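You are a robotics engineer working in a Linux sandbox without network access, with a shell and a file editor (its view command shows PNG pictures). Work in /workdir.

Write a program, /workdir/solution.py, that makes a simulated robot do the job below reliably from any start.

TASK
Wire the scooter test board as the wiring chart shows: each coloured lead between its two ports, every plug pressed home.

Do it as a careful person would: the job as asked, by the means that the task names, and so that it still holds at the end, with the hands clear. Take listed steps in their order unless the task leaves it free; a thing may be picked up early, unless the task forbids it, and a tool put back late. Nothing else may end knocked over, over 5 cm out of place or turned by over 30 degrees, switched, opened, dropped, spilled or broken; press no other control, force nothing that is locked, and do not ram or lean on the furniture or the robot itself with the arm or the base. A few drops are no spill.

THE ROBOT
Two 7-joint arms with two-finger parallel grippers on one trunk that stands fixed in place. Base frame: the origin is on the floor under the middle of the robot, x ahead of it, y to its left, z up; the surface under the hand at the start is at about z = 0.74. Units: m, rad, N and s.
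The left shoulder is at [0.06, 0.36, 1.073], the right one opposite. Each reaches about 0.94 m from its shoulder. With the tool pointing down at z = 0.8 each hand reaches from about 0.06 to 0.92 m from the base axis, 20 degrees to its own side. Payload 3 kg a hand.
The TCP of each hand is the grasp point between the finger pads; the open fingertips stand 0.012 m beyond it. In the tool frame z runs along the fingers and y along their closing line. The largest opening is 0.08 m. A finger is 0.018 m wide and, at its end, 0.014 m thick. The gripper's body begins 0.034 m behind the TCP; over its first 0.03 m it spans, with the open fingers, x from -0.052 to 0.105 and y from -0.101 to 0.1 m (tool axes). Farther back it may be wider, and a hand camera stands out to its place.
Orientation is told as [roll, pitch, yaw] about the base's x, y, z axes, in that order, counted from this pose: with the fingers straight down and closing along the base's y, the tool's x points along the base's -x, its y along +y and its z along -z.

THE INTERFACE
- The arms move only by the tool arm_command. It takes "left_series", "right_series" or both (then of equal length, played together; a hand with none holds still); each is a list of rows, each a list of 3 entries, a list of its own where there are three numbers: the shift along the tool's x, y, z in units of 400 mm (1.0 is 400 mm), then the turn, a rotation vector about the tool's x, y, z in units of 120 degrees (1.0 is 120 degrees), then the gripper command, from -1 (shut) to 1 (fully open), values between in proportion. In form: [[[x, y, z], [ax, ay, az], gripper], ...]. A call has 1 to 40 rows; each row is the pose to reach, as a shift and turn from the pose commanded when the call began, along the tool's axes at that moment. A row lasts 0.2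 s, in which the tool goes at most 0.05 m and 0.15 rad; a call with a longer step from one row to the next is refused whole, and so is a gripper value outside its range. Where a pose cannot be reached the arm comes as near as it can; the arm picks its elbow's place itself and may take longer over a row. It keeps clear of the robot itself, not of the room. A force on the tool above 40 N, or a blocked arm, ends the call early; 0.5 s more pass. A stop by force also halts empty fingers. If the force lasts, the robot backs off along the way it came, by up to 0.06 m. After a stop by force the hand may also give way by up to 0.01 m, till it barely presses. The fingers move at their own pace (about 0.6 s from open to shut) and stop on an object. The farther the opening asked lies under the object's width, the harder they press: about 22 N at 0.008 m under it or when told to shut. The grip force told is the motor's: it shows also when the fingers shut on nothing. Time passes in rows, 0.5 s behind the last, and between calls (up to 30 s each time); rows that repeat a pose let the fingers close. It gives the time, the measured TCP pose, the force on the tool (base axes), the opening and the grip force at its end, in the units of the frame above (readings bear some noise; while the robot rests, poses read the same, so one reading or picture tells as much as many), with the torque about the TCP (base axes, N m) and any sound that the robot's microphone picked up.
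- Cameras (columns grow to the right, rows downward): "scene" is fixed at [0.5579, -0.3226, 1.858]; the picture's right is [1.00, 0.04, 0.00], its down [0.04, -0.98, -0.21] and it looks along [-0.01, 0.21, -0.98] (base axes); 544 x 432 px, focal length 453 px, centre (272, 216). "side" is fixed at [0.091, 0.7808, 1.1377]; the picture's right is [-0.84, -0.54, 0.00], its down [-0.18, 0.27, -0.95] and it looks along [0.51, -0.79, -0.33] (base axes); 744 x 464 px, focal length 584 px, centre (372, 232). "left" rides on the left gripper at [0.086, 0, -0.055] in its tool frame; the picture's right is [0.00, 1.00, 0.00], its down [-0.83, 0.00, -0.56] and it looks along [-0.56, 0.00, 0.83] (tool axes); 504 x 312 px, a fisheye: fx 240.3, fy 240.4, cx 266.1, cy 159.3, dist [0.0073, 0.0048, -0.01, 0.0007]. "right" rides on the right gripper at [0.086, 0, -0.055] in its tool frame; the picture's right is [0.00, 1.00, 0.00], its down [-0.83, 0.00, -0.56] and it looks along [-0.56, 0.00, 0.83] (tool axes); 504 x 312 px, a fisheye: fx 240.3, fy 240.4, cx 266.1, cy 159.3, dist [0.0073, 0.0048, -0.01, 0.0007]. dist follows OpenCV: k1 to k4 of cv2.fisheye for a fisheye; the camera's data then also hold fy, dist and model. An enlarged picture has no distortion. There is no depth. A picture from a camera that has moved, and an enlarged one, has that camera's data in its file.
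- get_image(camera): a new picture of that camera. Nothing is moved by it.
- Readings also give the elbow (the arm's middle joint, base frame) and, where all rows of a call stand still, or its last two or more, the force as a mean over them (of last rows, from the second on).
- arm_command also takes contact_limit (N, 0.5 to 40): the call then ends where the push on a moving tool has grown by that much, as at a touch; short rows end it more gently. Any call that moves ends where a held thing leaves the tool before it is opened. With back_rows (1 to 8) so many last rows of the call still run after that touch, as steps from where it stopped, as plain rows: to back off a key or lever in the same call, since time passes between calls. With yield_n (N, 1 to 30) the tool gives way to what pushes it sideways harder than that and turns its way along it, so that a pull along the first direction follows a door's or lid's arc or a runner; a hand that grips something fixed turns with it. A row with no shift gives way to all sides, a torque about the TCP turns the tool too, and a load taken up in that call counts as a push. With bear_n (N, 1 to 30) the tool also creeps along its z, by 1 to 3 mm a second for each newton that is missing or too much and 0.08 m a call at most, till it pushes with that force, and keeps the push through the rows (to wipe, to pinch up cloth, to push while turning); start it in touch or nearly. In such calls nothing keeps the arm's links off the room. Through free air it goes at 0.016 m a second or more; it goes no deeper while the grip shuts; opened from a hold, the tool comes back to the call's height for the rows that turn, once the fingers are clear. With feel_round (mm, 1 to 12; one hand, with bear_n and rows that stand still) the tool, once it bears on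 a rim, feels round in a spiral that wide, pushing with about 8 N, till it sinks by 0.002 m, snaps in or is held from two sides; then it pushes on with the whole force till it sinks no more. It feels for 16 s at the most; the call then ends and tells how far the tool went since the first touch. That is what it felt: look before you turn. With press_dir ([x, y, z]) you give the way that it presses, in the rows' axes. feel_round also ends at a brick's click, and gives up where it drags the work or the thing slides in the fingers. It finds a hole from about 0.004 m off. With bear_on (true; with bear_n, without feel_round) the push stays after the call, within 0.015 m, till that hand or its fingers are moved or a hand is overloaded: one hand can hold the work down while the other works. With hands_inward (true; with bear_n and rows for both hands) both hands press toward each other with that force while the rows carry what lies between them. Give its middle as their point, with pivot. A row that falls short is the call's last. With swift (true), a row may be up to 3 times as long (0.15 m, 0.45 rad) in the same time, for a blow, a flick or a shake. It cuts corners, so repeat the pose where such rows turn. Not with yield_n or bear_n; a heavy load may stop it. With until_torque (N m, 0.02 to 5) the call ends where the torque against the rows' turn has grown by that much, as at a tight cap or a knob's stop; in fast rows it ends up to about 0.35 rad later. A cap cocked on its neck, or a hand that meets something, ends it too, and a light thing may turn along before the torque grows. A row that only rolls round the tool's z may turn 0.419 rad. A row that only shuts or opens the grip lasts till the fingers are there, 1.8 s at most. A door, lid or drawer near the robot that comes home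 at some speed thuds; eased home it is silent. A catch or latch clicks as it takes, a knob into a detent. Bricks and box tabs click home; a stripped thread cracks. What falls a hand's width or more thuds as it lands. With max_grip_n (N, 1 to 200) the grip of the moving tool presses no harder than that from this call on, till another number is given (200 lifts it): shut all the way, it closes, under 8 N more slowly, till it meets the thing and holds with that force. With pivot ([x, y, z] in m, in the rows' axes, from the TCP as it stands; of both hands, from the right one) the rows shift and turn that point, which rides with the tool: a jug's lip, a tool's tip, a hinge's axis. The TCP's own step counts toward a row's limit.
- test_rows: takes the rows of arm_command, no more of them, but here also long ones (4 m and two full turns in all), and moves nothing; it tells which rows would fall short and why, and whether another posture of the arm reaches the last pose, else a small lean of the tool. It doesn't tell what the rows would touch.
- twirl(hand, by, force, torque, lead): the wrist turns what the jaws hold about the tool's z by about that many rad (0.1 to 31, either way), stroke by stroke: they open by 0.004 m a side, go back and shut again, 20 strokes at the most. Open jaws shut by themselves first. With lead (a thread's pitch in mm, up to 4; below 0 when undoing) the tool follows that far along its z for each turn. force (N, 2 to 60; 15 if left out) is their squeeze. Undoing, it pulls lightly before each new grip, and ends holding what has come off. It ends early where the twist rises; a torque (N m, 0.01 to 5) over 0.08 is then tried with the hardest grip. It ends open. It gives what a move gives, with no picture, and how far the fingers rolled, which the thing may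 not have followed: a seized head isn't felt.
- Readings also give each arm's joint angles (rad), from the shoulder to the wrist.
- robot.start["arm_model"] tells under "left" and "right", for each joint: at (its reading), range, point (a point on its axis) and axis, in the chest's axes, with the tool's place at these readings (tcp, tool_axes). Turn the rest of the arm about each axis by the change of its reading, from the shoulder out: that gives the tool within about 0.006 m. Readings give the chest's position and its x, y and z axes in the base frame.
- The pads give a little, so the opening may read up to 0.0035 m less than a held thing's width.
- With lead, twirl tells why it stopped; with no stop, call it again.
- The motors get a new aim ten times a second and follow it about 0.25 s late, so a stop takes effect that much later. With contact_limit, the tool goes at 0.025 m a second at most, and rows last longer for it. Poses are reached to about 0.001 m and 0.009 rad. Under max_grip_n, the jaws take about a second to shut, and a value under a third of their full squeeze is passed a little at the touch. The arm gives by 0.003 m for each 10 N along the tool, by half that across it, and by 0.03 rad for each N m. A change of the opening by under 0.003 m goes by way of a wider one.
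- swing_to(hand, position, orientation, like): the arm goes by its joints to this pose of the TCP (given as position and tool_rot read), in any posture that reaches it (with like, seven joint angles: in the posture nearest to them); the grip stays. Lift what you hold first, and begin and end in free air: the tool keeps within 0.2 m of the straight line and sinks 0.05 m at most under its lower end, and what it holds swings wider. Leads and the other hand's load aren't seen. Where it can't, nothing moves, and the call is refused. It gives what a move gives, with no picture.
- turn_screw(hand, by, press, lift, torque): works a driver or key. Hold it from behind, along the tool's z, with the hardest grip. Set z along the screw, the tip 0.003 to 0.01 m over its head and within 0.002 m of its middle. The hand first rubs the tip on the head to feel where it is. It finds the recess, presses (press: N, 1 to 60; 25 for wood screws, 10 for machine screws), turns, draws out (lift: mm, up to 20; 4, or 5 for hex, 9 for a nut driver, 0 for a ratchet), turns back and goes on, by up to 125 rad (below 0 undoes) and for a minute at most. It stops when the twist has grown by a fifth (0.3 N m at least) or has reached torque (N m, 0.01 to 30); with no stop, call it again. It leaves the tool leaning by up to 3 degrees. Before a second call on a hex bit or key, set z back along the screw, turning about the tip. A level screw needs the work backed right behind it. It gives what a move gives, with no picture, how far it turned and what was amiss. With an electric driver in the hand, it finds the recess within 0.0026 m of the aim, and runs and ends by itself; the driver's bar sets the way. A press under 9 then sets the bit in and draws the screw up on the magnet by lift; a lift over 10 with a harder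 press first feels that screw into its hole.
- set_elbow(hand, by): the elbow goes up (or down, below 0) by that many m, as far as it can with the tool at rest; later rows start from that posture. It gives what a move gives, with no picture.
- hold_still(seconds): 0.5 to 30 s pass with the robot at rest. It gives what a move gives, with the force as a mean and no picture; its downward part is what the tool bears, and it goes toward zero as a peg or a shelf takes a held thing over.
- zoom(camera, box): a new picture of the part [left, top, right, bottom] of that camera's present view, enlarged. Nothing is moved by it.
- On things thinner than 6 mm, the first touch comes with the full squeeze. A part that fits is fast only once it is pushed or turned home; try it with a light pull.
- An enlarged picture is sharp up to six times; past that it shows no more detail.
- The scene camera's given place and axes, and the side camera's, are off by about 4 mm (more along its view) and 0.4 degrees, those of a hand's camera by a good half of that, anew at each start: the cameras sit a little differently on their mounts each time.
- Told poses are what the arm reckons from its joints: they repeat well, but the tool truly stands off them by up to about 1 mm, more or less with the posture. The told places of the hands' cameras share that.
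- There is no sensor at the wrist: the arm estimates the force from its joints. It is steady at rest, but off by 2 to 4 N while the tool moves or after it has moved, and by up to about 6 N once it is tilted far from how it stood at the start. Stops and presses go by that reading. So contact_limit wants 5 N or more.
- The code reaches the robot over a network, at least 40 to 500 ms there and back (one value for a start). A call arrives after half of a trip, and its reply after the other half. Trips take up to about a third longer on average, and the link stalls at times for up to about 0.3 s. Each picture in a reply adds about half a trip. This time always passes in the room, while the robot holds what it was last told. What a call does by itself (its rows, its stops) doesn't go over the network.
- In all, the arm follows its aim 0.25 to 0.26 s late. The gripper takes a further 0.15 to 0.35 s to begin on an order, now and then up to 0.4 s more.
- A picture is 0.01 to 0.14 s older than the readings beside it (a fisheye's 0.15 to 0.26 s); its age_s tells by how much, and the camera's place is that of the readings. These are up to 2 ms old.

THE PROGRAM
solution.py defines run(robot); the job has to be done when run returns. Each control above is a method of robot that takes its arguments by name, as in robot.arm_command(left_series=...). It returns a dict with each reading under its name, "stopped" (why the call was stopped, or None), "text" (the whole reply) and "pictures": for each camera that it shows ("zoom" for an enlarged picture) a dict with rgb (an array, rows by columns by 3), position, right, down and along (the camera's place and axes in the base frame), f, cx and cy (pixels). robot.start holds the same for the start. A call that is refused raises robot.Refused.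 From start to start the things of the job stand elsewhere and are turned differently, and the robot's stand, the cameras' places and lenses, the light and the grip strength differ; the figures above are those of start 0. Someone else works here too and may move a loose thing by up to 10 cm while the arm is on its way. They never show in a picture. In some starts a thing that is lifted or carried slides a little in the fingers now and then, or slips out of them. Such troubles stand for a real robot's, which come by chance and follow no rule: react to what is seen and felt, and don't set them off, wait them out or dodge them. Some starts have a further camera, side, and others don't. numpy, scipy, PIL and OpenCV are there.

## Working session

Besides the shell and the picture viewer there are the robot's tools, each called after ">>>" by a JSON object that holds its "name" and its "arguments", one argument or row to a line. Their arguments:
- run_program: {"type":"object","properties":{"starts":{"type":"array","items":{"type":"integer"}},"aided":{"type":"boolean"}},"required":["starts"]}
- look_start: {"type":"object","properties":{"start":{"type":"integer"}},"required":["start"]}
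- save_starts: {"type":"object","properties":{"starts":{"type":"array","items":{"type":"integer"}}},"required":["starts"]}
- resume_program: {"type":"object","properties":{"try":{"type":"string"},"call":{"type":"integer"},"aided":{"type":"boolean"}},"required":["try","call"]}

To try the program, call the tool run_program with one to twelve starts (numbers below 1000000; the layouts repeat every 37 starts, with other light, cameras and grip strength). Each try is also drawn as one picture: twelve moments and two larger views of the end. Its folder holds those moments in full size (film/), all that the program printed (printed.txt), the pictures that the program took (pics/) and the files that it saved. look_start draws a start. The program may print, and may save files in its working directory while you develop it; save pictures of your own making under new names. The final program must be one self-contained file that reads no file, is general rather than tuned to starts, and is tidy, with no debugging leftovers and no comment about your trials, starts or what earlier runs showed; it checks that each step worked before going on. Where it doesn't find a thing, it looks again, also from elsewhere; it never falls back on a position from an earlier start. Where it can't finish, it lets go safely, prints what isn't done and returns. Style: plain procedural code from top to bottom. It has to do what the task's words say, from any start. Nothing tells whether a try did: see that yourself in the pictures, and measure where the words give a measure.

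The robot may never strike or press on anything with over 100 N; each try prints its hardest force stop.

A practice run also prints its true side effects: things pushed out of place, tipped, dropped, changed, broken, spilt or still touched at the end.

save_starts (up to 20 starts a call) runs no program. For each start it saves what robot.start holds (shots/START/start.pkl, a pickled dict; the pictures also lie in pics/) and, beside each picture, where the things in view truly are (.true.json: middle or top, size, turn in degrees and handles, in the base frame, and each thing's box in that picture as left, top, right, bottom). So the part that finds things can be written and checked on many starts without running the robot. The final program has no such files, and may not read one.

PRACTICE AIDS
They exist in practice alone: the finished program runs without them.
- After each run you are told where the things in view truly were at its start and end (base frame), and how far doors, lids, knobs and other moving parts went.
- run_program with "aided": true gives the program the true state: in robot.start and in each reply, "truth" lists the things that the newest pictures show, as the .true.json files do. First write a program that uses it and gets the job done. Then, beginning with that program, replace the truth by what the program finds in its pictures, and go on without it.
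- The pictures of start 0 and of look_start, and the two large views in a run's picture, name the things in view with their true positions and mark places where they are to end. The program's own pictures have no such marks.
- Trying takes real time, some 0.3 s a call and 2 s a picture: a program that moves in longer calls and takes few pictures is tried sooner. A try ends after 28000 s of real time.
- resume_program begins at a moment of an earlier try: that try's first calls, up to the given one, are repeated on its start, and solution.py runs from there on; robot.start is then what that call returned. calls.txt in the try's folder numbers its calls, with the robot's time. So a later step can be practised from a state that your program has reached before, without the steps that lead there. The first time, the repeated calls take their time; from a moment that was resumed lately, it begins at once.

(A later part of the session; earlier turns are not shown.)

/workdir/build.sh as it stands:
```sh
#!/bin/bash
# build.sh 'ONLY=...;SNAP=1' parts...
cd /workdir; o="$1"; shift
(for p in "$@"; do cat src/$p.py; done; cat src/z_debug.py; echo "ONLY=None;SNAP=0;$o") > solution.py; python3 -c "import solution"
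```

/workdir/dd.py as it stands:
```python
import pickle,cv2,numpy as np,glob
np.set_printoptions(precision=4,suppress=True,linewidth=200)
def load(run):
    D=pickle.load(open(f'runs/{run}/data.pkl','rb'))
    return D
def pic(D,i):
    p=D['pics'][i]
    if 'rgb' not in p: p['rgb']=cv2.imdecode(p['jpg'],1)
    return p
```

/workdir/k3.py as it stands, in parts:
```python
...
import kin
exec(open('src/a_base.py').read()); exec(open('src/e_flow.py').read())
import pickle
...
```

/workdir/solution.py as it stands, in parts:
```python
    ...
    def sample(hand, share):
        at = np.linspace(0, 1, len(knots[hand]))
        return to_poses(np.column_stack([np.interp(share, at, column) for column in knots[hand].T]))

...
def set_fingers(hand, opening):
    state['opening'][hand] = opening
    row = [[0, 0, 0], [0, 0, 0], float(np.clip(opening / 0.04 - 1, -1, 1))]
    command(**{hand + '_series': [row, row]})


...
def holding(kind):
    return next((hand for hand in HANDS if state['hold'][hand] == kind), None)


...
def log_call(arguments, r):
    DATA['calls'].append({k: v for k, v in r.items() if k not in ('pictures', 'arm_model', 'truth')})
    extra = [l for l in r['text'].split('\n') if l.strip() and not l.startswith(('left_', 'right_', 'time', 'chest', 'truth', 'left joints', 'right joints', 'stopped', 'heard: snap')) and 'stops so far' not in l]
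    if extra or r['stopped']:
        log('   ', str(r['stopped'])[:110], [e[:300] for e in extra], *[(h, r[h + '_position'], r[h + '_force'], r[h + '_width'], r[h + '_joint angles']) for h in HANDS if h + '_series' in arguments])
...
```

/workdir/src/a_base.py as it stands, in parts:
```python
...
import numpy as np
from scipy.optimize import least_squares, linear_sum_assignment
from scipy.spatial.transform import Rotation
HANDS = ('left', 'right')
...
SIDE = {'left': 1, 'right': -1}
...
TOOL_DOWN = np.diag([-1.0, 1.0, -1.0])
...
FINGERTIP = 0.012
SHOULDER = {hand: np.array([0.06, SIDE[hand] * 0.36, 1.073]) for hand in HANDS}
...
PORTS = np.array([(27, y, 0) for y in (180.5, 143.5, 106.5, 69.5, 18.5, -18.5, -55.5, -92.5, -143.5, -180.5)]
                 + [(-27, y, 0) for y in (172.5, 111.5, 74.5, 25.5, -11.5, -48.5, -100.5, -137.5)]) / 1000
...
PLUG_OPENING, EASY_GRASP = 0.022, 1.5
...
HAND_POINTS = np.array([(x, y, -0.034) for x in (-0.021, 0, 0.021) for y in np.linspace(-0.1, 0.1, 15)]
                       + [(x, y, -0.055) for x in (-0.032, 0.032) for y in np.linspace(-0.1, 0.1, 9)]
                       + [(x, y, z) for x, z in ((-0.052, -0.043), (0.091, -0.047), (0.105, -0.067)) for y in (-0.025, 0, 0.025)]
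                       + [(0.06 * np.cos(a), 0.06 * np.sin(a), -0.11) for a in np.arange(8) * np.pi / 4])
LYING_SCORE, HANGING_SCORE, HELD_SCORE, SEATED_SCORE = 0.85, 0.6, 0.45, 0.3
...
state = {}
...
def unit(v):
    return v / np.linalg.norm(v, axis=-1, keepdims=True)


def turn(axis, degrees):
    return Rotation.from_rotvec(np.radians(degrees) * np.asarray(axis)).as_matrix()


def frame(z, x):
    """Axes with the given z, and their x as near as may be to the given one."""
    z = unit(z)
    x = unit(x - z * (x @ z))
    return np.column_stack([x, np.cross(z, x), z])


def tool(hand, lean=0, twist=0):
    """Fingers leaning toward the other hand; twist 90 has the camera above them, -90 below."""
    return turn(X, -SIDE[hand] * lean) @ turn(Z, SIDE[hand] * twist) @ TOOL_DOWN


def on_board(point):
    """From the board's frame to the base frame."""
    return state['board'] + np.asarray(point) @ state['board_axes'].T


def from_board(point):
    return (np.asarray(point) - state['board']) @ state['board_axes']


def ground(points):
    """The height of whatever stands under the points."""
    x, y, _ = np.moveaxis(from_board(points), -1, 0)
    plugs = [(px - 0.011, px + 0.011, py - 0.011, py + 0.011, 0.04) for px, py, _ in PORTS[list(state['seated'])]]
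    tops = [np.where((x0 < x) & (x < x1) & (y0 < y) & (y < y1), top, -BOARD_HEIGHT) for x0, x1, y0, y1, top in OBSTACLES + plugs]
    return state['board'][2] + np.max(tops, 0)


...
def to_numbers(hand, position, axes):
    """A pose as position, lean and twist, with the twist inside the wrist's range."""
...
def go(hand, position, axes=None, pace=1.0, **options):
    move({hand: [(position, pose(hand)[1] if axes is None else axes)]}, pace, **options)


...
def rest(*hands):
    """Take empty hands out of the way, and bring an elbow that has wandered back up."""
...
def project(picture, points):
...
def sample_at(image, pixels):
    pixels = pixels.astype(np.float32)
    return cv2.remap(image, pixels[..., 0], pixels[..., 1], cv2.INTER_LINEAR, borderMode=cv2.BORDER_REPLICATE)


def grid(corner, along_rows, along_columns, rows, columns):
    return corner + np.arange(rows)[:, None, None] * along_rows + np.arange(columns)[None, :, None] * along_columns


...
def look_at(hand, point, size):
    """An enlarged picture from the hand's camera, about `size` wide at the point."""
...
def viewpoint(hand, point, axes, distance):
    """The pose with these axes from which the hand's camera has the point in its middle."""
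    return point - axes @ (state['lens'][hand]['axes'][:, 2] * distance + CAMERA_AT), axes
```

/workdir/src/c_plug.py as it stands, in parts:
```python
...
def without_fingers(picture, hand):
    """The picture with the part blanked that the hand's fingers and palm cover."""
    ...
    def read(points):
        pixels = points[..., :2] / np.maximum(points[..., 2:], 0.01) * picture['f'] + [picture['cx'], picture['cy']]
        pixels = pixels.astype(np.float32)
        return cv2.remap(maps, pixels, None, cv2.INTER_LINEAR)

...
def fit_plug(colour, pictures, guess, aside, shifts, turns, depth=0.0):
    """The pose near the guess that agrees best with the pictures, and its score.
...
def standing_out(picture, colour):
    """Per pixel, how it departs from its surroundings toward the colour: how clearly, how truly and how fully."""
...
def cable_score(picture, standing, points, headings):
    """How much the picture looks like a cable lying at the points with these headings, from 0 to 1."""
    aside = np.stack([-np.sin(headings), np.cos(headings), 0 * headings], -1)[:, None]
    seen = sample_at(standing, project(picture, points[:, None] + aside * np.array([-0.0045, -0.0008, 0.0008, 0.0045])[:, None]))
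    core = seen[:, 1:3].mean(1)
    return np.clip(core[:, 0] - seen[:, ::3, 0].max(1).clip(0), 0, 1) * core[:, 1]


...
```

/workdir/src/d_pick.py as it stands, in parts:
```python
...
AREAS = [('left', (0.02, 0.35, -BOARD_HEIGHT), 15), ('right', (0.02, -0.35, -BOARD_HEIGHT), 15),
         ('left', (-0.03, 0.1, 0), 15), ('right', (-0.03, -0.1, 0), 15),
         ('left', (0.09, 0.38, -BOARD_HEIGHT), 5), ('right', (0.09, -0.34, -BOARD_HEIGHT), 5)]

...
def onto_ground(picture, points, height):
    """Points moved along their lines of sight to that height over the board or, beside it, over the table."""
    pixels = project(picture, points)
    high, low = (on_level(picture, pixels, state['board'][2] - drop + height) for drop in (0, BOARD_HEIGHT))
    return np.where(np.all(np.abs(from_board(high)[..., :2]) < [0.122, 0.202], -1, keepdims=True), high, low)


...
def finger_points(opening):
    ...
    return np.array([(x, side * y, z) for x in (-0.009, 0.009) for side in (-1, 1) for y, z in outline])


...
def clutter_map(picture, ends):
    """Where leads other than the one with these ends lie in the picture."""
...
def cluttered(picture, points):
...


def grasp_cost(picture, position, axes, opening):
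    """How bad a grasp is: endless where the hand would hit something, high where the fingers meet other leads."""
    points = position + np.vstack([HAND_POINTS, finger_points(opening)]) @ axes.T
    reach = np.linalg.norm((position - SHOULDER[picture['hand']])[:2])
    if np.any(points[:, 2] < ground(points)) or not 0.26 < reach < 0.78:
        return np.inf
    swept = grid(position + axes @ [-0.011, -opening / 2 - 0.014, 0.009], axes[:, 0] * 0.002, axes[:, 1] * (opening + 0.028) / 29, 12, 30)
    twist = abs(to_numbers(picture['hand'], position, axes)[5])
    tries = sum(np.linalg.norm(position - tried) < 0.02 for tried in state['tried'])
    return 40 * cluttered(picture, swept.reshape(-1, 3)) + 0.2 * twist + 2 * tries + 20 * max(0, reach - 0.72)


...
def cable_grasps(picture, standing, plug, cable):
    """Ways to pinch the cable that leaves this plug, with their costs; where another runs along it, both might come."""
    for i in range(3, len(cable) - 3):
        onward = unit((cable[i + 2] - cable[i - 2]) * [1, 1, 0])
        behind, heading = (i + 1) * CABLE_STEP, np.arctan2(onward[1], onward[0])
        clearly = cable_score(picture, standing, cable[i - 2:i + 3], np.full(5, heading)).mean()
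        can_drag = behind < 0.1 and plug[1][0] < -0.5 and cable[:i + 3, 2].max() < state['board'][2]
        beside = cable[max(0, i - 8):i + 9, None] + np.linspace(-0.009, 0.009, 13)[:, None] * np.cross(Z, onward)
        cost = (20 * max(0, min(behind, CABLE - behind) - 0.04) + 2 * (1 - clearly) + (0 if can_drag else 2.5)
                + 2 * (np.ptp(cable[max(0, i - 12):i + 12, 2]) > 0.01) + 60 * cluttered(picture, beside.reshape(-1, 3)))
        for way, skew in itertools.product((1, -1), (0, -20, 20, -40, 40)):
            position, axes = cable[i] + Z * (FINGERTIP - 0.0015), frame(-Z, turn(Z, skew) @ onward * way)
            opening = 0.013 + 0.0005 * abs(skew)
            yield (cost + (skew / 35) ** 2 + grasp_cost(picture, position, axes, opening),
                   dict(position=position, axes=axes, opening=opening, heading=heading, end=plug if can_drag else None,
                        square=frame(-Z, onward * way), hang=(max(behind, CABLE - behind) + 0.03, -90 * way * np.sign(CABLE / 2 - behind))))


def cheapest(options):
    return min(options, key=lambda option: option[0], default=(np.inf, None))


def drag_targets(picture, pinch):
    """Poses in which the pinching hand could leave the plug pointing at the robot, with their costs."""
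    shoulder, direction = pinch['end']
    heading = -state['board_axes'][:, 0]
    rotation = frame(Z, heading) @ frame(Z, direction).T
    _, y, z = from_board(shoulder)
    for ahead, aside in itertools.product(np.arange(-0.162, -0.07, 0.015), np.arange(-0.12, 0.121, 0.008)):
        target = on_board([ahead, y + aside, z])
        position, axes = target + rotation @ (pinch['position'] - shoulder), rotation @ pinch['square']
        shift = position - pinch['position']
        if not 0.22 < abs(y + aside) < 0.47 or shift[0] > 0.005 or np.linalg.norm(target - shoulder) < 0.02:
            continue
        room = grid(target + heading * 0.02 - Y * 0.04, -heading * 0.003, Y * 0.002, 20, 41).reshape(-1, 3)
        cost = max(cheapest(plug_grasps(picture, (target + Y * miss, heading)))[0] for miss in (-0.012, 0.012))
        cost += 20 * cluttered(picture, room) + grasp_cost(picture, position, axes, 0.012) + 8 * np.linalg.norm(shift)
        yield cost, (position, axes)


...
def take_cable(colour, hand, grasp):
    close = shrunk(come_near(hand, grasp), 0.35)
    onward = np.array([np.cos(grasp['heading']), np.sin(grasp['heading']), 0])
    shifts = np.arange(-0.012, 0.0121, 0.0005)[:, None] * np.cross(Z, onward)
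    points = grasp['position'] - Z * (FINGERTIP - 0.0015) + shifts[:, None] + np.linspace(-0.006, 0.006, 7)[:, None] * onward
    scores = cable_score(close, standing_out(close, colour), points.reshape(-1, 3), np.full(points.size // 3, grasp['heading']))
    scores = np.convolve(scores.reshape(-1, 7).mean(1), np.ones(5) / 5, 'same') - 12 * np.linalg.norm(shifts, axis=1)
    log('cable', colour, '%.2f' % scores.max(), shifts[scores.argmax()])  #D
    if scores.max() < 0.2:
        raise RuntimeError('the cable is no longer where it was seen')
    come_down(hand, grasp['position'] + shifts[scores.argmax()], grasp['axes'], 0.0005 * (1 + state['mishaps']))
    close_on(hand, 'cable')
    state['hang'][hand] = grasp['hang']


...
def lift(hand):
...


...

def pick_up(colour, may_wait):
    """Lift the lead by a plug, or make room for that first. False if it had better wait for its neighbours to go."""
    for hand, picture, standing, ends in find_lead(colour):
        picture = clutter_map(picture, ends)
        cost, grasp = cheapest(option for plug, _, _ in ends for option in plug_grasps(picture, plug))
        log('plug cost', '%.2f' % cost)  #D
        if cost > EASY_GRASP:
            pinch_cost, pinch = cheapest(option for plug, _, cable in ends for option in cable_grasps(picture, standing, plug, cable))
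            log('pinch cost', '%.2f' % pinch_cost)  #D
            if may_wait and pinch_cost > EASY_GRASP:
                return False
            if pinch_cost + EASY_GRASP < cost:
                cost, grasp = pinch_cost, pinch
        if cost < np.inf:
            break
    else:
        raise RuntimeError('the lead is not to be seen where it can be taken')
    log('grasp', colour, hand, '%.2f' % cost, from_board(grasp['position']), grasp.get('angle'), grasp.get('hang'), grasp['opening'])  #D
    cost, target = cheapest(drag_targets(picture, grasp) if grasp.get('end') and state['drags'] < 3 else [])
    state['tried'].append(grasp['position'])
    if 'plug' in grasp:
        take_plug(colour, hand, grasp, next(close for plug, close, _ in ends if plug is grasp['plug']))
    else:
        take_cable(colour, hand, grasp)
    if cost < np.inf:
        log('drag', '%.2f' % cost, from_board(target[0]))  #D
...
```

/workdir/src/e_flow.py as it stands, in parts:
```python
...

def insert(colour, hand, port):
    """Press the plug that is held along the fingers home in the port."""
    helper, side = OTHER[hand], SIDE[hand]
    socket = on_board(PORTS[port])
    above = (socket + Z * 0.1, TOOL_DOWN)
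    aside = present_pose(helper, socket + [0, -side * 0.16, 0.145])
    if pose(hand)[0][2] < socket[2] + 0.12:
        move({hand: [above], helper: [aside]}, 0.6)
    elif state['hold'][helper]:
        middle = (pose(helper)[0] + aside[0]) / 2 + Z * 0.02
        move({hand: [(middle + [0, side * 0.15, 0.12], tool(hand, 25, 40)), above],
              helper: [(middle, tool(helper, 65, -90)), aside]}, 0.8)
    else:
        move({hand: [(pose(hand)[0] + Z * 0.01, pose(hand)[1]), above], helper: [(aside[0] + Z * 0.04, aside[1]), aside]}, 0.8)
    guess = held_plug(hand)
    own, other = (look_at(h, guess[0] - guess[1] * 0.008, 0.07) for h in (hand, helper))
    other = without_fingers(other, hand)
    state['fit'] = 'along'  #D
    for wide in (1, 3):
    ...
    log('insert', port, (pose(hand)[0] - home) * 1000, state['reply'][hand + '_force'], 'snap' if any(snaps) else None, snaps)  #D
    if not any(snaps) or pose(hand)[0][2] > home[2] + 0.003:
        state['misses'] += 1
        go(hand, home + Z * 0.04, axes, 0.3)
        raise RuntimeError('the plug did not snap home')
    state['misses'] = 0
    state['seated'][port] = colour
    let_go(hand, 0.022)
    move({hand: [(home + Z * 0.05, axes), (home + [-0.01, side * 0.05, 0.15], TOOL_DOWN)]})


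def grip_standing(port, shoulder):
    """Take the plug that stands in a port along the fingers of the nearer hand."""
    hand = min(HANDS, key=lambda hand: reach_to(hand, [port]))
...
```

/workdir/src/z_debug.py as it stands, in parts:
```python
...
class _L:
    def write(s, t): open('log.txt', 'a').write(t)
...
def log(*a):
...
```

View /workdir/v/a.png

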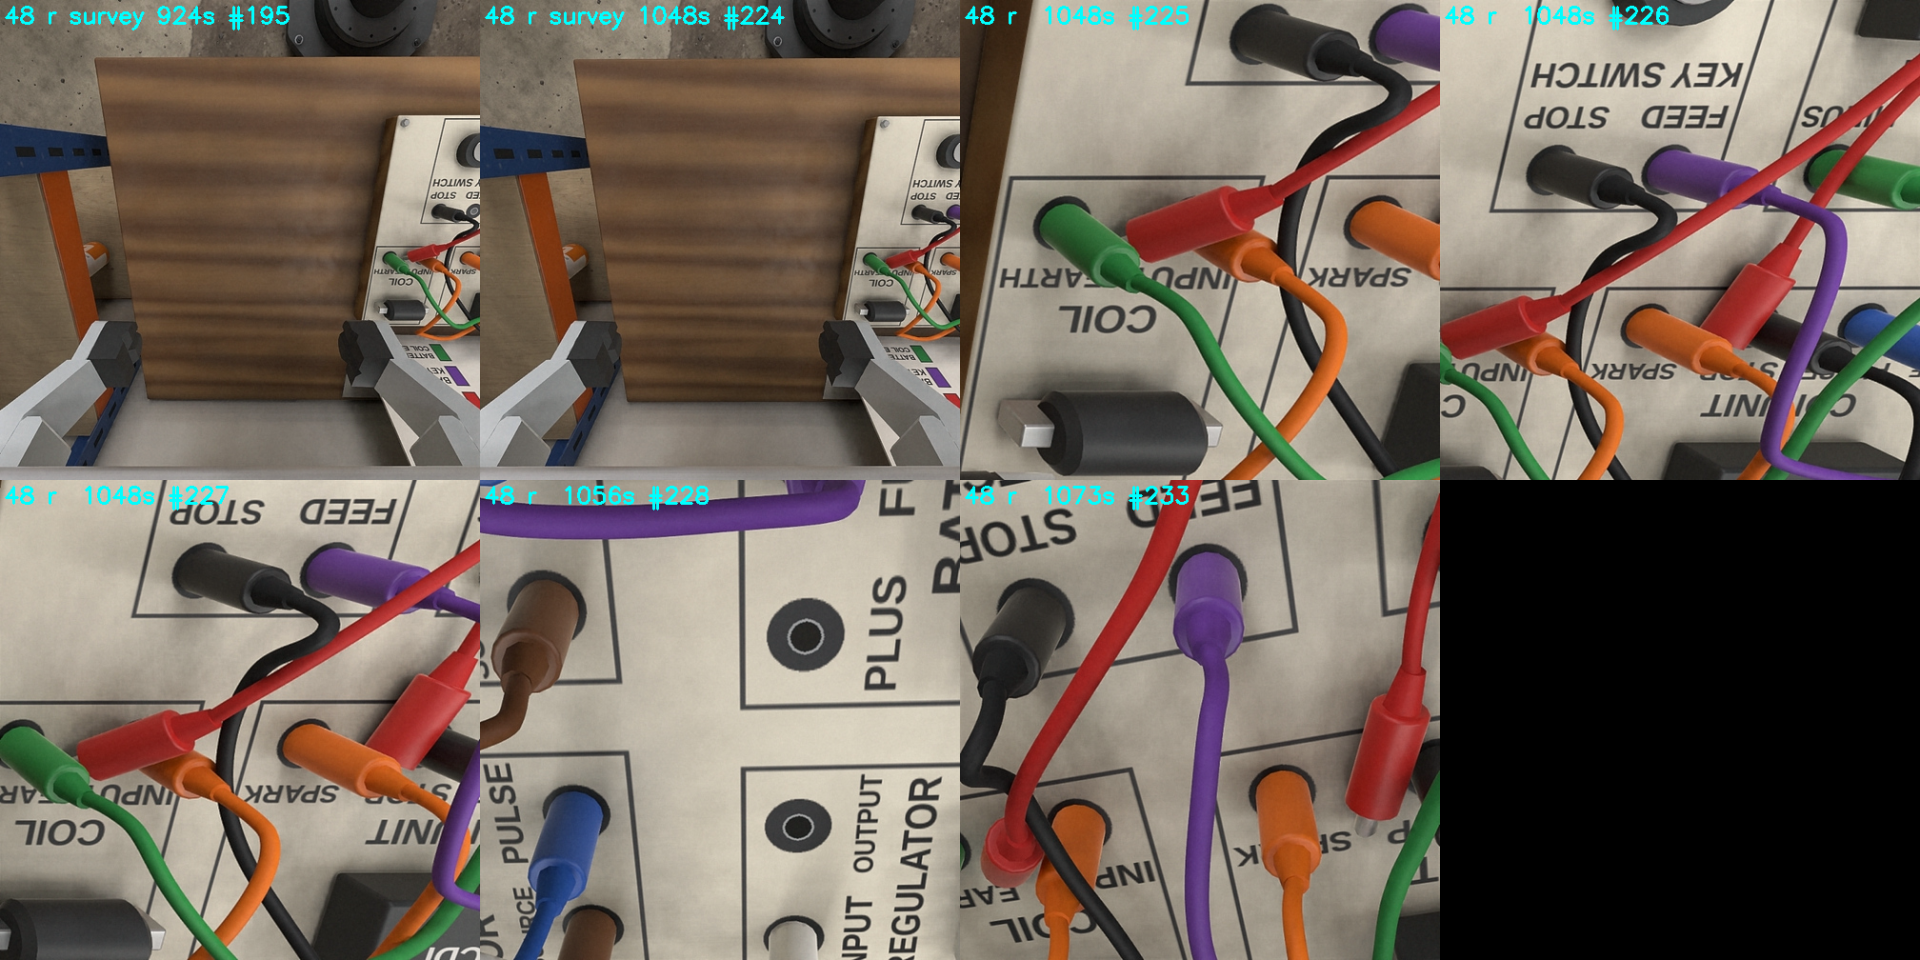

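```bash
cd /workdir && cp -r src src_021 && cat src/y_press.py src/y_test.py && python3 - <<'E'
import re
p='src/d_pick.py'; s=open(p).read()
def rep(a,b):
    global s
    assert s.count(a)==1,(s.count(a),a)
    s=s.replace(a,b)
rep("""         ('left', (-0.03, 0.1, 0), 15), ('right', (-0.03, -0.1, 0), 15),
""","")
rep('''def grasp_cost(picture, position, axes, opening):
    """How bad a grasp is: endless where the hand would hit something, high where the fingers meet other leads."""
    points = position + np.vstack([HAND_POINTS, finger_points(opening)]) @ axes.T
    reach = np.linalg.norm((position - SHOULDER[picture['hand']])[:2])
    if np.any(points[:, 2] < ground(points)) or not 0.26 < reach < 0.78:
        return np.inf
    swept = grid(position + axes @ [-0.011, -opening / 2 - 0.014, 0.009], axes[:, 0] * 0.002, axes[:, 1] * (opening + 0.028) / 29, 12, 30)
    twist = abs(to_numbers(picture['hand'], position, axes)[5])
    tries = sum(np.linalg.norm(position - tried) < 0.02 for tried in state['tried'])
    return 40 * cluttered(picture, swept.reshape(-1, 3)) + 0.2 * twist + 2 * tries + 20 * max(0, reach - 0.72)
''','''def pose_cost(hand, position, axes, opening):
    """How bad a pose for a grasp is: endless where the hand would hit something, high where it failed before."""
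    points = position + np.vstack([HAND_POINTS, finger_points(opening)]) @ axes.T
    reach = np.linalg.norm((position - SHOULDER[hand])[:2])
    if np.any(points[:, 2] < ground(points)) or not 0.26 < reach < 0.78:
        return np.inf
    tries = sum(np.linalg.norm(position - tried) < 0.02 for tried in state['tried'])
    return 0.2 * abs(to_numbers(hand, position, axes)[5]) + 2 * tries + 20 * max(0, reach - 0.72)


def grasp_cost(picture, position, axes, opening):
    """The cost of the pose, and more where the fingers would meet other leads."""
    swept = grid(position + axes @ [-0.011, -opening / 2 - 0.014, 0.009], axes[:, 0] * 0.002, axes[:, 1] * (opening + 0.028) / 29, 12, 30)
    return pose_cost(picture['hand'], position, axes, opening) + 40 * cluttered(picture, swept.reshape(-1, 3))
''')
rep("""                   dict(position=position, axes=axes, opening=opening, heading=heading, end=plug if can_drag else None,
""","""                   dict(position=position, axes=axes, opening=opening, point=cable[i], onward=onward, end=plug if can_drag else None,
""")
rep('''def cheapest(options):''','''def in_all(views, name, points):
    """The least that a map of any of the views shows at the points."""
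    rows = points.reshape(-1, points.shape[-2], 3)
    return np.min([sample_at(view[name], project(view, rows)) for view in views], 0).reshape(points.shape[:-1])


def board_views(colour, hand):
    """This hand's half of the board from four sides, with maps of the thin things of this colour."""
    aim, views = on_board([0, SIDE[hand] * 0.1, 0.02]), []
    state['opening'][hand] = 0.08
    rest(*HANDS)
    for lean, pitch in ((20, -8), (-15, -8), (-15, 20), (20, 20)):
        go(hand, *viewpoint(hand, aim, tool(hand, lean) @ turn(Y, pitch), 0.29))
        state['tag'] = 'board'  #D
        views.append(thin_things(without_fingers(look_at(hand, aim, 0.34), hand), colour))
    rest(hand)
    return views


def thin_things(picture, colour):
    thin = cv2.morphologyEx(standing_out(picture, colour)[..., 2], cv2.MORPH_TOPHAT, cv2.getStructuringElement(cv2.MORPH_ELLIPSE, (11, 11)))
    return dict(clutter_map(picture, []), thin=cv2.GaussianBlur(thin, (0, 0), 1))


def raised_grasps(views):
    """Ways to pinch a cable that lies over the plugs on the board, at the height where all views agree on it."""
    hand, opening = views[0]['hand'], 0.014
    level = grid(np.array([-0.12, SIDE[hand] * 0.1 - 0.15, 0]), X * 0.0015, Y * 0.0015, 160, 200)
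    space = on_board(level + np.arange(0.002, 0.1, 0.002)[:, None, None, None] * Z)
    scores = in_all(views, 'thin', space)
    ways = np.array([turn(Z, heading) @ turn(Y, slope) @ X for heading in range(0, 180, 10) for slope in range(-45, 46, 15)])
    fingers = np.array([(x, side * y, z) for side in (1, -1) for x in (-0.008, 0, 0.008)
                        for y in np.arange(0.006, 0.023, 0.002) for z in np.arange(-0.02, 0.013, 0.004)])
    for point in space[(scores > 0.25) & (scores == maximum_filter(scores, (11, 5, 5)))][:300]:
        along = in_all(views, 'thin', point + ways[:, None] * np.linspace(-0.009, 0.009, 9)[:, None]).mean(1)
        way = ways[along.argmax()]
        position = np.r_[point[:2], max(point[2] + 0.001, min(ground(point), state['board'][2]) + FINGERTIP + 0.0005)]
        for sign in (1, -1):
            axes = frame(-Z, way * sign)
            cost = (pose_cost(hand, position, axes, opening) + 30 * in_all(views, 'clutter', position + fingers @ axes.T).mean()
                    + 6 * (1 - along.max()) + 3 * way[2] ** 2 + 60 * max(0, state['board'][2] + 0.05 - point[2]))
            if along.max() > 0.25:
                yield cost, dict(position=position, axes=axes, opening=opening, point=point, onward=way, hang=(0.22, 90), hand=hand)


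def cheapest(options):''')
rep("""        if not 0.22 < abs(y + aside) < 0.47 or shift[0] > 0.005 or np.linalg.norm(target - shoulder) < 0.02:
            continue
""","""        twist = to_numbers(picture['hand'], position, axes)[5] - to_numbers(picture['hand'], position, pinch['axes'])[5]
        if not 0.22 < abs(y + aside) < 0.47 or shift[0] > 0.005 or np.linalg.norm(target - shoulder) < 0.02 or abs(twist) > 2:
            continue
""")
rep("""    onward = np.array([np.cos(grasp['heading']), np.sin(grasp['heading']), 0])
    shifts = np.arange(-0.012, 0.0121, 0.0005)[:, None] * np.cross(Z, onward)
    points = grasp['position'] - Z * (FINGERTIP - 0.0015) + shifts[:, None] + np.linspace(-0.006, 0.006, 7)[:, None] * onward
    scores = cable_score(close, standing_out(close, colour), points.reshape(-1, 3), np.full(points.size // 3, grasp['heading']))
""","""    onward = grasp['onward']
    shifts = np.arange(-0.012, 0.0121, 0.0005)[:, None] * unit(np.cross(Z, onward))
    points = (grasp['point'] + shifts[:, None] + np.linspace(-0.006, 0.006, 7)[:, None] * onward).reshape(-1, 3)
    scores = cable_score(close, standing_out(close, colour), points, np.full(len(points), np.arctan2(onward[1], onward[0])))
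""")
rep("""def pick_up(colour, may_wait):""",'''def pick_off_board(colour):
    cost, grasp = cheapest(option for hand in HANDS for option in raised_grasps(board_views(colour, hand)))
    if cost == np.inf:
        raise RuntimeError('the lead is not to be seen where it can be taken')
    log('grasp raised', colour, grasp['hand'], '%.2f' % cost, from_board(grasp['point']), grasp['onward'])  #D
    state['tried'].append(grasp['position'])
    take_cable(colour, grasp['hand'], grasp)
    lift(grasp['hand'])


def pick_up(colour, may_wait):''')
rep("""            if may_wait and pinch_cost > EASY_GRASP:
                return False
""","""            if may_wait and pinch_cost > EASY_GRASP and not any(over_board(plug[0]) for plug, _, _ in ends):
                return False
""")
rep("""        if cost < np.inf:
            break
    else:
        raise RuntimeError('the lead is not to be seen where it can be taken')
""","""        if cost < np.inf and (cost < EASY_GRASP or not over_board(grasp['position'])):
            break
    else:
        return pick_off_board(colour)
""")
rep("""    return np.where(np.all(np.abs(from_board(high)[..., :2]) < [0.122, 0.202], -1, keepdims=True), high, low)""",
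"""    return np.where(over_board(high)[..., None], high, low)""")
open(p,'w').write(s)

p='src/a_base.py'; s=open(p).read()
rep("""def ground(points):""","""def over_board(points):
    return np.all(np.abs(from_board(points)[..., :2]) < [0.122, 0.202], -1)


def ground(points):""")
rep("from scipy.optimize","from scipy.ndimage import maximum_filter\nfrom scipy.optimize")
open(p,'w').write(s)

p='src/e_flow.py'; s=open(p).read()
rep("""(home + [-0.01, side * 0.05, 0.15], TOOL_DOWN)]})
""","""(home + [-0.01, side * 0.05, 0.15], TOOL_DOWN)]})
    if 'pop' in str(state['reply'].get('heard')) and standing_plug(colour, [look_at(hand, socket + Z * 0.01, 0.08)], port) is None:
        del state['seated'][port]
        raise RuntimeError('the plug came out again')
""")
rep('''def insert(colour, hand, port):''','''def standing_plug(colour, pictures, port):
    """The pose of the plug that the pictures show standing in the port, or None."""
    state['fit'] = 'seated'  #D
    plug, score = fit_plug(colour, pictures, (on_board(PORTS[port]), -Z), X, (0.004, 0.0005, 0.0005), (1, 1))
    return plug if score > SEATED_SCORE else None


def insert(colour, hand, port):''')
rep("""                socket = on_board(PORTS[port])
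                state['fit'] = 'seated'  #D
                (shoulder, direction), score = fit_plug(colour, pictures, (socket, -Z), X, (0.004, 0.0005, 0.0005), (1, 1))
                if score < SEATED_SCORE:
                    doubtful[port] = socket
                elif shoulder[2] > socket[2] + 0.003:
                    doubtful[port] = shoulder - direction * [0.02, 0.02, 0]
""","""                plug = standing_plug(colour, pictures, port)
                if plug is None:
                    doubtful[port] = on_board(PORTS[port])
                elif plug[0][2] > state['board'][2] + 0.003:
                    doubtful[port] = plug[0] - plug[1] * [0.02, 0.02, 0]
""")
open(p,'w').write(s)
E
grep -h "grasp" runs/021_*/log.txt runs/015_*/log.txt runs/013_*/log.txt | tr -d '[]' | awk '{y=$9<0?-$9:$9; if (y<0.225) print}' | cut -c1-100 | grep -v "blue left\|red right 1[0-9]\|red right 2" | head; grep -h "spot [a-z]* [0-9]" runs/021_*/log.txt runs/015_*/log.txt runs/013_*/log.txt | grep -v "fit spot" | tr -d '[]' | awk '{y=$11<0?-$11:$11; if (y<0.205 && $7>0.7) print}' | grep -v "blue\|red" | head
```

```text
def run(robot):
    state.update(robot=robot, reply=robot.start, seated={}, opening={'left': 0, 'right': 0.05}, hold={'left': 'along', 'right': None})
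    hand = 'left'; p = pose(hand)[0]
    if p[2] > 1.2:
        def show(t): r = state['reply']; print(t, '%.1f' % r['time'], r['right_position'], r['right_joint angles'], r['right_elbow'], r['stopped'], [l for l in r['text'].split('\n') if not l.startswith(('left', 'right', 'time', 'chest', 'truth'))])
        show('start')
        state['reply'] = robot.set_elbow(hand='right', by=0.15); show('elbow')
        try:
            state['reply'] = robot.set_elbow(hand='right', by=0.15); show('elbow')
        except robot.Refused as e: print('refused', e)
        plug = np.array([0.5098, 0.1158, 1.0442]), unit(np.array([-0.036, -0.0868, -0.9956]))
        position, axes = cross_grasp(plug, Y, 0.004, 14)
        go('right', position - axes[:, 2] * 0.07, axes); show('pre')
        go('right', position - axes[:, 2] * 0.02, axes); show('at')
        return
    home = np.array([0.7059, 0.1613, 0.7903]) if p[0] > 0.65 else np.array([0.6021, 0.0495, 0.7890])
    def show(t, r): print(t, '%.1f' % r['time'], ((pose(hand)[0] - home) * 1000).round(1), r['left_force'], r.get('heard'), r['stopped'], [l for l in r['text'].split('\n') if not l.startswith(('left', 'right', 'time', 'chest', 'truth'))])
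    position, axes = pose(hand)
    rows = [[[0, 0, 0], [0, 0, 0], -1]] * 8
    show('feel', command(left_series=rows, bear_n=26, feel_round=4))
    show('bear', command(left_series=rows, bear_n=24))
    let_go(hand, 0.022); show('open', state['reply'])
    go(hand, home + Z * 0.07, axes); show('up', state['reply'])
    robot.zoom(camera='left', box=[206, 80, 326, 200])
def run(robot, _r=run):
    _r(robot)
    w = state['wiring']
    if w['blue'][0] not in state['seated']: return
    log('TEST press'); attempt(press_again, w['blue'][0]); attempt(clear_hands)
    log('TEST aside'); state['colour'] = 'blue'; state['mishaps'] = 0
    hand = grip_standing(w['blue'][1]); p = pose(hand)[0]; go(hand, p + Z * .03, TOOL_DOWN, .2); go(hand, p + [-.03, 0, .1], TOOL_DOWN, .5)
    attempt(put_aside, w['blue']); attempt(clear_hands); snapshot()
    log('TEST rewire'); wire_all(w)
482 948s 1924r grasp green right 0.02 -0.1388 -0.2211 -0.0092 10 None 0.022
515 940s 2211r grasp white right 0.21 -0.0191 -0.1529  0.0149 10 None 0.022
878 1362s 2958r grasp red right 31.71 -0.0073  0.0399  0.0125 None (0.21, np.float64(90.0)) 0.013
890 1381s 2979r grasp red right 34.59 -0.0076  0.045   0.0125 None (0.216, np.float64(-90.0)) 0.013
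378 560s 1615r grasp white right 0.05 -0.1445 -0.215  -0.0091 10 None 0.022
40 61s grasp orange left 2.62 -0.0146  0.2357 -0.0115 None (0.252, np.float64(90.0)) 0.014
242 358s grasp brown left 0.05 -0.1084  0.3912 -0.0088 10 None 0.022
315 460s grasp blue right 2.08 -0.0196 -0.4066 -0.0115 None (0.246, np.float64(90.0)) 0.014
411 570s grasp yellow left 0.39 -0.1139  0.2662 -0.0087 10 None 0.022
475 665s grasp white right 0.12 -0.1261 -0.2971 -0.009  10 None 0.022
548 906s 1918r spot green 1.63 0.97 0.0 1  0.184  -0.0641 -0.0204
549 906s 1921r spot green 1.46 1.09 17.5 43  0.064  -0.1925  0.0073
556 915s 1938r spot green 1.65 0.97 0.0 1  0.1834 -0.0648 -0.0203
557 915s 1941r spot green 1.44 1.12 17.5 43  0.0639 -0.1928  0.0073
570 941s 1981r spot green 1.68 1.17 29.9 43  0.0656 -0.1686  0.0066
108 194s 649r spot brown 1.28 0.75 0.0 1 0.1197 0.0848 0.0079
362 649s 1692r spot white 1.63 1.29 22.8 43 -0.0125 -0.1545  0.0075
431 780s 1950r spot white 1.69 1.28 21.3 43 -0.0122 -0.1551  0.0064
515 940s 2210r spot white 1.55 1.23 22.2 42 -0.0183 -0.154   0.0065
121 195s 646r spot brown 1.61 0.77 0.0 1  0.1205 -0.1302  0.0045
```

```bash
cd /workdir && python3 - <<'E'
p='src/d_pick.py'; s=open(p).read()
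def rep(a,b):
    global s
    assert s.count(a)==1,(s.count(a),a)
    s=s.replace(a,b)
rep("""            if may_wait and pinch_cost > EASY_GRASP and not any(over_board(plug[0]) for plug, _, _ in ends):
""","""            if may_wait and pinch_cost > EASY_GRASP and not (state['mishaps'] and on_top):
""")
rep("""        if cost > EASY_GRASP:
""","""        if cost > EASY_GRASP:
            on_top = any(over_board(cable).any() for _, _, cable in ends)
            if on_top and state['mishaps'] % 2:
                return pick_off_board(colour)
""")
open(p,'w').write(s)
E
cat > src/y_drop.py <<'E'


import random as _random
def next_step(colour, ports, may_wait, _n=next_step):
    if 'drops' not in state:
        r = _random.Random(int(state['board'][0] * 1e6))
        state['drops'] = dict(zip((2, 4, 6, 8), r.sample('AABBCDEF', 4)))
    along, cross, cable = holding('along'), holding('cross'), holding('cable')
    free = sum(p not in state['seated'] for p in ports)
    done = sum(all(p in state['seated'] for p in ps) for ps in state['wiring'].values())
    kind = state['drops'].get(done)
    state['slip'] = {'A': free == 2 and not along and not cable and cross, 'B': free == 2 and not cross and not cable and along,
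                     'C': free == 2 and cross and along, 'D': free == 2 and along and cross,
                     'E': free == 1 and not along and cross, 'F': free == 1 and not cross and not cable and along}.get(kind)
    if state['slip']:
        del state['drops'][done]; log('TEST drop', kind, colour, state['slip'])
    return _n(colour, ports, may_wait)
def move(ways, pace=1.0, _m=move, **options):
    _m(ways, pace, **options)
    hand = state.pop('slip', None)
    if hand:
        set_fingers(hand, 0.03); state['robot'].hold_still(seconds=1); log_call({}, state['reply']); set_fingers(hand, 0)
        raise RuntimeError('test slip')
E
./build.sh "ONLY=None;SNAP=1;CAP=7500" a_base b_board c_plug d_pick e_flow y_drop && cat > t_r.py <<'E'
from dd import *
import solution as S, time
D=load('021_start41'); S.state.update(D['state']); S.state['reply']=D['calls'][-1]
P=[pic(D,i) for i in (220,)]
t=time.time(); V=[S.thin_things(p,'blue') for p in P]; print(time.time()-t, V[0]['rgb'].shape)
S.state['seated']=P[0]['seated']; S.state['tried']=[]
G=list(S.raised_grasps(V)); print(len(G), time.time()-t, S.cheapest(G))
E
OMP_NUM_THREADS=1 python3 t_r.py; sed -n '/^def pick_up/,$p' src/d_pick.py
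```

```text
0.6560912132263184 (504, 504, 3)
184 0.9171266555786133 (np.float64(5.563653067835938), {'position': array([ 0.6707, -0.0178,  0.8213]), 'axes': array([[-0.766 ,  0.6428, -0.    ],
       [ 0.6428,  0.766 , -0.    ],
       [ 0.    , -0.    , -1.    ]]), 'opening': 0.014, 'point': array([ 0.6707, -0.0178,  0.8203]), 'onward': array([-0.5417,  0.4545,  0.7071]), 'hang': (0.22, 90), 'hand': 'left'})
def pick_up(colour, may_wait):
    """Lift the lead by a plug, or make room for that first. False if it had better wait for its neighbours to go."""
    for hand, picture, standing, ends in find_lead(colour):
        picture = clutter_map(picture, ends)
        cost, grasp = cheapest(option for plug, _, _ in ends for option in plug_grasps(picture, plug))
        log('plug cost', '%.2f' % cost)  #D
        if cost > EASY_GRASP:
            on_top = any(over_board(cable).any() for _, _, cable in ends)
            if on_top and state['mishaps'] % 2:
                return pick_off_board(colour)
            pinch_cost, pinch = cheapest(option for plug, _, cable in ends for option in cable_grasps(picture, standing, plug, cable))
            log('pinch cost', '%.2f' % pinch_cost)  #D
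            if may_wait and pinch_cost > EASY_GRASP and not (state['mishaps'] and on_top):
                return False
            if pinch_cost + EASY_GRASP < cost:
                cost, grasp = pinch_cost, pinch
        if cost < np.inf and (cost < EASY_GRASP or not over_board(grasp['position'])):
            break
    else:
        return pick_off_board(colour)
    log('grasp', colour, hand, '%.2f' % cost, from_board(grasp['position']), grasp.get('angle'), grasp.get('hang'), grasp['opening'])  #D
    cost, target = cheapest(drag_targets(picture, grasp) if grasp.get('end') and state['drags'] < 3 else [])
    state['tried'].append(grasp['position'])
    if 'plug' in grasp:
        take_plug(colour, hand, grasp, next(close for plug, close, _ in ends if plug is grasp['plug']))
    else:
        take_cable(colour, hand, grasp)
    if cost < np.inf:
        log('drag', '%.2f' % cost, from_board(target[0]))  #D
        state['drags'] += 1
        drag(hand, *target)
    else:
        lift(hand)
    return True
```

>>> {"name": "run_program", "arguments": {
  "starts": [38,39,40,42,49,53,62,63,65,68,78,96],
  "aided": true
}}

```text
start 38: the program ran to its end; ended at 2803 s after 1426 calls; force stops 0; side effects: none; picture: runs/022_start38/film.png
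truly, at the start (base frame, m): orange patch lead middle [0.601, 0.162, 0.743]; orange plug middle [0.454, 0.157, 0.746], turned -88.0 degrees; orange plug middle [0.748, 0.167, 0.746], turned -88.0 degrees; yellow patch lead middle [0.629, 0.234, 0.743]; yellow plug middle [0.482, 0.236, 0.746], turned -91.0 degrees; yellow plug middle [0.776, 0.231, 0.746], turned -91.0 degrees; purple patch lead middle [0.635, 0.277, 0.743]; purple plug middle [0.487, 0.275, 0.746], turned -89.0 degrees; purple plug middle [0.782, 0.279, 0.746], turned -89.0 degrees; brown patch lead middle [0.632, 0.329, 0.743]; brown plug middle [0.485, 0.325, 0.746], turned -88.0 degrees; brown plug middle [0.779, 0.333, 0.746], turned -88.0 degrees; black patch lead middle [0.619, 0.379, 0.743]; black plug middle [0.472, 0.392, 0.746], turned -95.0 degrees; black plug middle [0.765, 0.365, 0.746], turned -95.0 degrees; green patch lead middle [0.65, -0.316, 0.743]
truly, at the end (base frame, m): orange patch lead middle [0.645, -0.195, 0.812]; orange plug middle [0.603, -0.214, 0.777], turned -91.0 degrees; orange plug middle [0.602, -0.163, 0.777], turned -97.0 degrees; yellow patch lead middle [0.608, 0.087, 0.817]; yellow plug middle [0.548, 0.102, 0.777], turned -95.0 degrees; yellow plug middle [0.602, 0.111, 0.777], turned -96.0 degrees; purple patch lead middle [0.573, -0.438, 0.748]; purple plug middle [0.683, -0.424, 0.747], turned -153.0 degrees; purple plug middle [0.477, -0.428, 0.747], turned 168.0 degrees; brown patch lead middle [0.644, -0.013, 0.811]; brown plug middle [0.603, -0.051, 0.777], turned -98.0 degrees; brown plug middle [0.602, 0.036, 0.777], turned -95.0 degrees; black patch lead middle [0.615, -0.18, 0.819]; black plug middle [0.548, -0.208, 0.777], turned -96.0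 degrees; black plug middle [0.602, -0.126, 0.777], turned -100.0 degrees; green patch lead middle [0.609, -0.183, 0.821]
next_step: test slip
next_step: test slip
next_step: test slip
next_step: the plug does not sit well along the fingers
next_step: the left hand does not reach its aim
next_step: test slip
next_step: the left hand does not reach its aim
next_step: the left hand does not reach its aim
next_step: the left hand does not reach its aim
next_step: the left hand does not reach its aim
next_step: the plug did not snap home
next_step: the plug did not snap home
next_step: the plug did not snap home
next_step: the plug does not sit well along the fingers
next_step: the plug does not sit well across the fingers
next_step: the plug did not snap home
next_step: the plug came out again
next_step: the plug does not sit well across the fingers
next_step: no plug is seen hanging
next_step: no plug is seen hanging
next_step: no plug is seen hanging
next_step: no plug is seen hanging
next_step: the plug does not hang so that it can be taken
next_step: no plug is seen hanging
next_step: no plug is seen hanging
next_step: the left hand does not reach its aim
next_step: the left hand does not reach its aim
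next_step: the plug does not hang so that it can be taken
next_step: the plug does not hang so that it can be taken
next_step: no plug is seen hanging
next_step: the plug does not hang so that it can be taken
next_step: the plug does not hang so that it can be taken
next_step: the plug does not sit well across the fingers
next_step: a move was stopped: stopped in row 17 (left hand): the arm was blocked; the commanded pose is now the measured one
back_off: a move was stopped: stopped in row 2 (left hand): the arm was blocked (hand on something outside); the commanded pose is now the measured one
next_step: the left hand does not reach its aim
Not done: these leads are not home in both ports: purple

start 39: the program ran to its end; ended at 3597 s after 2020 calls; force stops 0; side effects: none; picture: runs/022_start39/film.png
truly, at the start (base frame, m): orange patch lead middle [0.612, 0.231, 0.743]; orange plug middle [0.465, 0.222, 0.746], turned -87.0 degrees; orange plug middle [0.759, 0.239, 0.746], turned -87.0 degrees; yellow patch lead middle [0.591, 0.276, 0.743]; yellow plug middle [0.443, 0.272, 0.746], turned -88.0 degrees; yellow plug middle [0.738, 0.279, 0.746], turned -88.0 degrees; purple patch lead middle [0.565, 0.332, 0.743]; purple plug middle [0.418, 0.338, 0.746], turned -92.0 degrees; purple plug middle [0.712, 0.325, 0.746], turned -92.0 degrees; brown patch lead middle [0.6, 0.373, 0.743]; brown plug middle [0.453, 0.374, 0.746], turned -90.0 degrees; brown plug middle [0.747, 0.373, 0.746], turned -90.0 degrees; black patch lead middle [0.536, 0.411, 0.743]; black plug middle [0.389, 0.414, 0.746], turned -91.0 degrees; black plug middle [0.683, 0.408, 0.746], turned -91.0 degrees; green patch lead middle [0.55, -0.268, 0.743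]
truly, at the end (base frame, m): orange patch lead middle [0.593, -0.144, 0.806]; orange plug middle [0.552, -0.164, 0.777], turned -86.0 degrees; orange plug middle [0.552, -0.113, 0.777], turned -99.0 degrees; yellow patch lead middle [0.558, 0.139, 0.821]; yellow plug middle [0.498, 0.152, 0.777], turned -87.0 degrees; yellow plug middle [0.552, 0.16, 0.777], turned -97.0 degrees; purple patch lead middle [0.538, -0.074, 0.823]; purple plug middle [0.498, -0.121, 0.777], turned -87.0 degrees; purple plug middle [0.498, -0.031, 0.777], turned -101.0 degrees; brown patch lead middle [0.59, 0.037, 0.803]; brown plug middle [0.552, -0.001, 0.777], turned -86.0 degrees; brown plug middle [0.552, 0.087, 0.777], turned -101.0 degrees; black patch lead middle [0.563, -0.132, 0.823]; black plug middle [0.498, -0.157, 0.777], turned -84.0 degrees; black plug middle [0.552, -0.076, 0.777], turned -100.0 degrees; green patch lead middle [0.558, -0.131, 0.82]
next_step: test slip
next_step: test slip
next_step: the cable is no longer where it was seen
next_step: the left hand closed to 0.0000 m, which is not a cross hold
next_step: the left hand closed to 0.0000 m, which is not a cross hold
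next_step: no plug is seen hanging
next_step: the left hand closed to 0.0000 m, which is not a cross hold
next_step: the plug is no longer where it was seen
next_step: the right hand closed to 0.0000 m, which is not a cable hold
next_step: the fingers met something on the way down
next_step: the right hand closed to 0.0000 m, which is not a cable hold
next_step: the fingers met something on the way down
next_step: test slip
next_step: test slip
next_step: the fingers met something on the way down
next_step: the right hand closed to 0.0000 m, which is not a cable hold
next_step: the cable is no longer where it was seen
next_step: the right hand closed to 0.0000 m, which is not a cable hold
next_step: the fingers met something on the way down
next_step: the right hand closed to 0.0000 m, which is not a cable hold
next_step: the fingers met something on the way down
next_step: the right hand closed to 0.0000 m, which is not a cable hold
next_step: the cable is no longer where it was seen
next_step: the right hand closed to 0.0000 m, which is not a cable hold
next_step: the right hand closed to 0.0000 m, which is not a cable hold
next_step: the right hand closed to 0.0000 m, which is not a cable hold
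next_step: the right hand closed to 0.0000 m, which is not a cable hold
next_step: the cable is no longer where it was seen
next_step: the cable is no longer where it was seen
next_step: the right hand closed to 0.0000 m, which is not a cable hold
next_step: the fingers met something on the way down
next_step: the cable is no longer where it was seen
next_step: the cable is no longer where it was seen
Not done: these leads are not home in both ports: white

start 40: the program ran to its end; ended at 1619 s after 1033 calls; force stops 3, the hardest at 43 N; side effects: none; picture: runs/022_start40/film.png
truly, at the start (base frame, m): orange patch lead middle [0.651, 0.108, 0.743]; orange plug middle [0.503, 0.11, 0.746], turned -91.0 degrees; orange plug middle [0.798, 0.106, 0.746], turned -91.0 degrees; yellow patch lead middle [0.698, 0.168, 0.743]; yellow plug middle [0.552, 0.185, 0.746], turned -97.0 degrees; yellow plug middle [0.844, 0.151, 0.746], turned -97.0 degrees; purple patch lead middle [0.645, 0.229, 0.743]; purple plug middle [0.497, 0.237, 0.746], turned -93.0 degrees; purple plug middle [0.791, 0.22, 0.746], turned -93.0 degrees; brown patch lead middle [0.71, 0.277, 0.743]; brown plug middle [0.563, 0.281, 0.746], turned -92.0 degrees; brown plug middle [0.857, 0.272, 0.746], turned -92.0 degrees; black patch lead middle [0.642, 0.332, 0.743]; black plug middle [0.495, 0.324, 0.746], turned -87.0 degrees; black plug middle [0.789, 0.34, 0.746], turned -87.0 degrees; green patch lead middle [0.686, -0.378, 0.743]
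truly, at the end (base frame, m): orange patch lead middle [0.691, -0.243, 0.801]; orange plug middle [0.653, -0.263, 0.777], turned -86.0 degrees; orange plug middle [0.652, -0.213, 0.777], turned -104.0 degrees; yellow patch lead middle [0.66, 0.04, 0.815]; yellow plug middle [0.598, 0.052, 0.777], turned -87.0 degrees; yellow plug middle [0.653, 0.061, 0.777], turned -100.0 degrees; purple patch lead middle [0.632, -0.171, 0.814]; purple plug middle [0.599, -0.221, 0.777], turned -7.0 degrees; purple plug middle [0.598, -0.132, 0.777], turned 153.0 degrees; brown patch lead middle [0.694, -0.066, 0.816]; brown plug middle [0.653, -0.102, 0.777], turned -86.0 degrees; brown plug middle [0.652, -0.015, 0.777], turned -101.0 degrees; black patch lead middle [0.665, -0.228, 0.824]; black plug middle [0.598, -0.258, 0.777], turned -87.0 degrees; black plug middle [0.652, -0.176, 0.777], turned -103.0 degrees; green patch lead middle [0.649, -0.238, 0.808]
next_step: test slip
next_step: test slip
next_step: the left hand closed to 0.0000 m, which is not a cable hold
next_step: a move was stopped: stopped in row 12 (right hand): the held thing left the tool; the commanded pose is now the measured one
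next_step: the right hand closed to 0.0000 m, which is not a cross hold
next_step: the right hand closed to 0.0000 m, which is not a cross hold
next_step: test slip
next_step: test slip
next_step: the right hand has lost its hold
next_step: a move was stopped: stopped in row 22 (right hand): the force on the tool passed its limit at 41 N (the readings are from after the stop); the commanded pose is now the measured one
next_step: a move was stopped: stopped in row 15 (left hand): the force on the tool passed its limit at 40 N (the readings are from after the stop); the commanded pose is now the measured one
next_step: a move was stopped: stopped in row 4 (left hand): the force on the tool passed its limit at 43 N (the readings are from after the stop); the commanded pose is now the measured one
All leads are wired.

start 42: the program ran to its end; ended at 1440 s after 899 calls; force stops 0; side effects: none; picture: runs/022_start42/film.png
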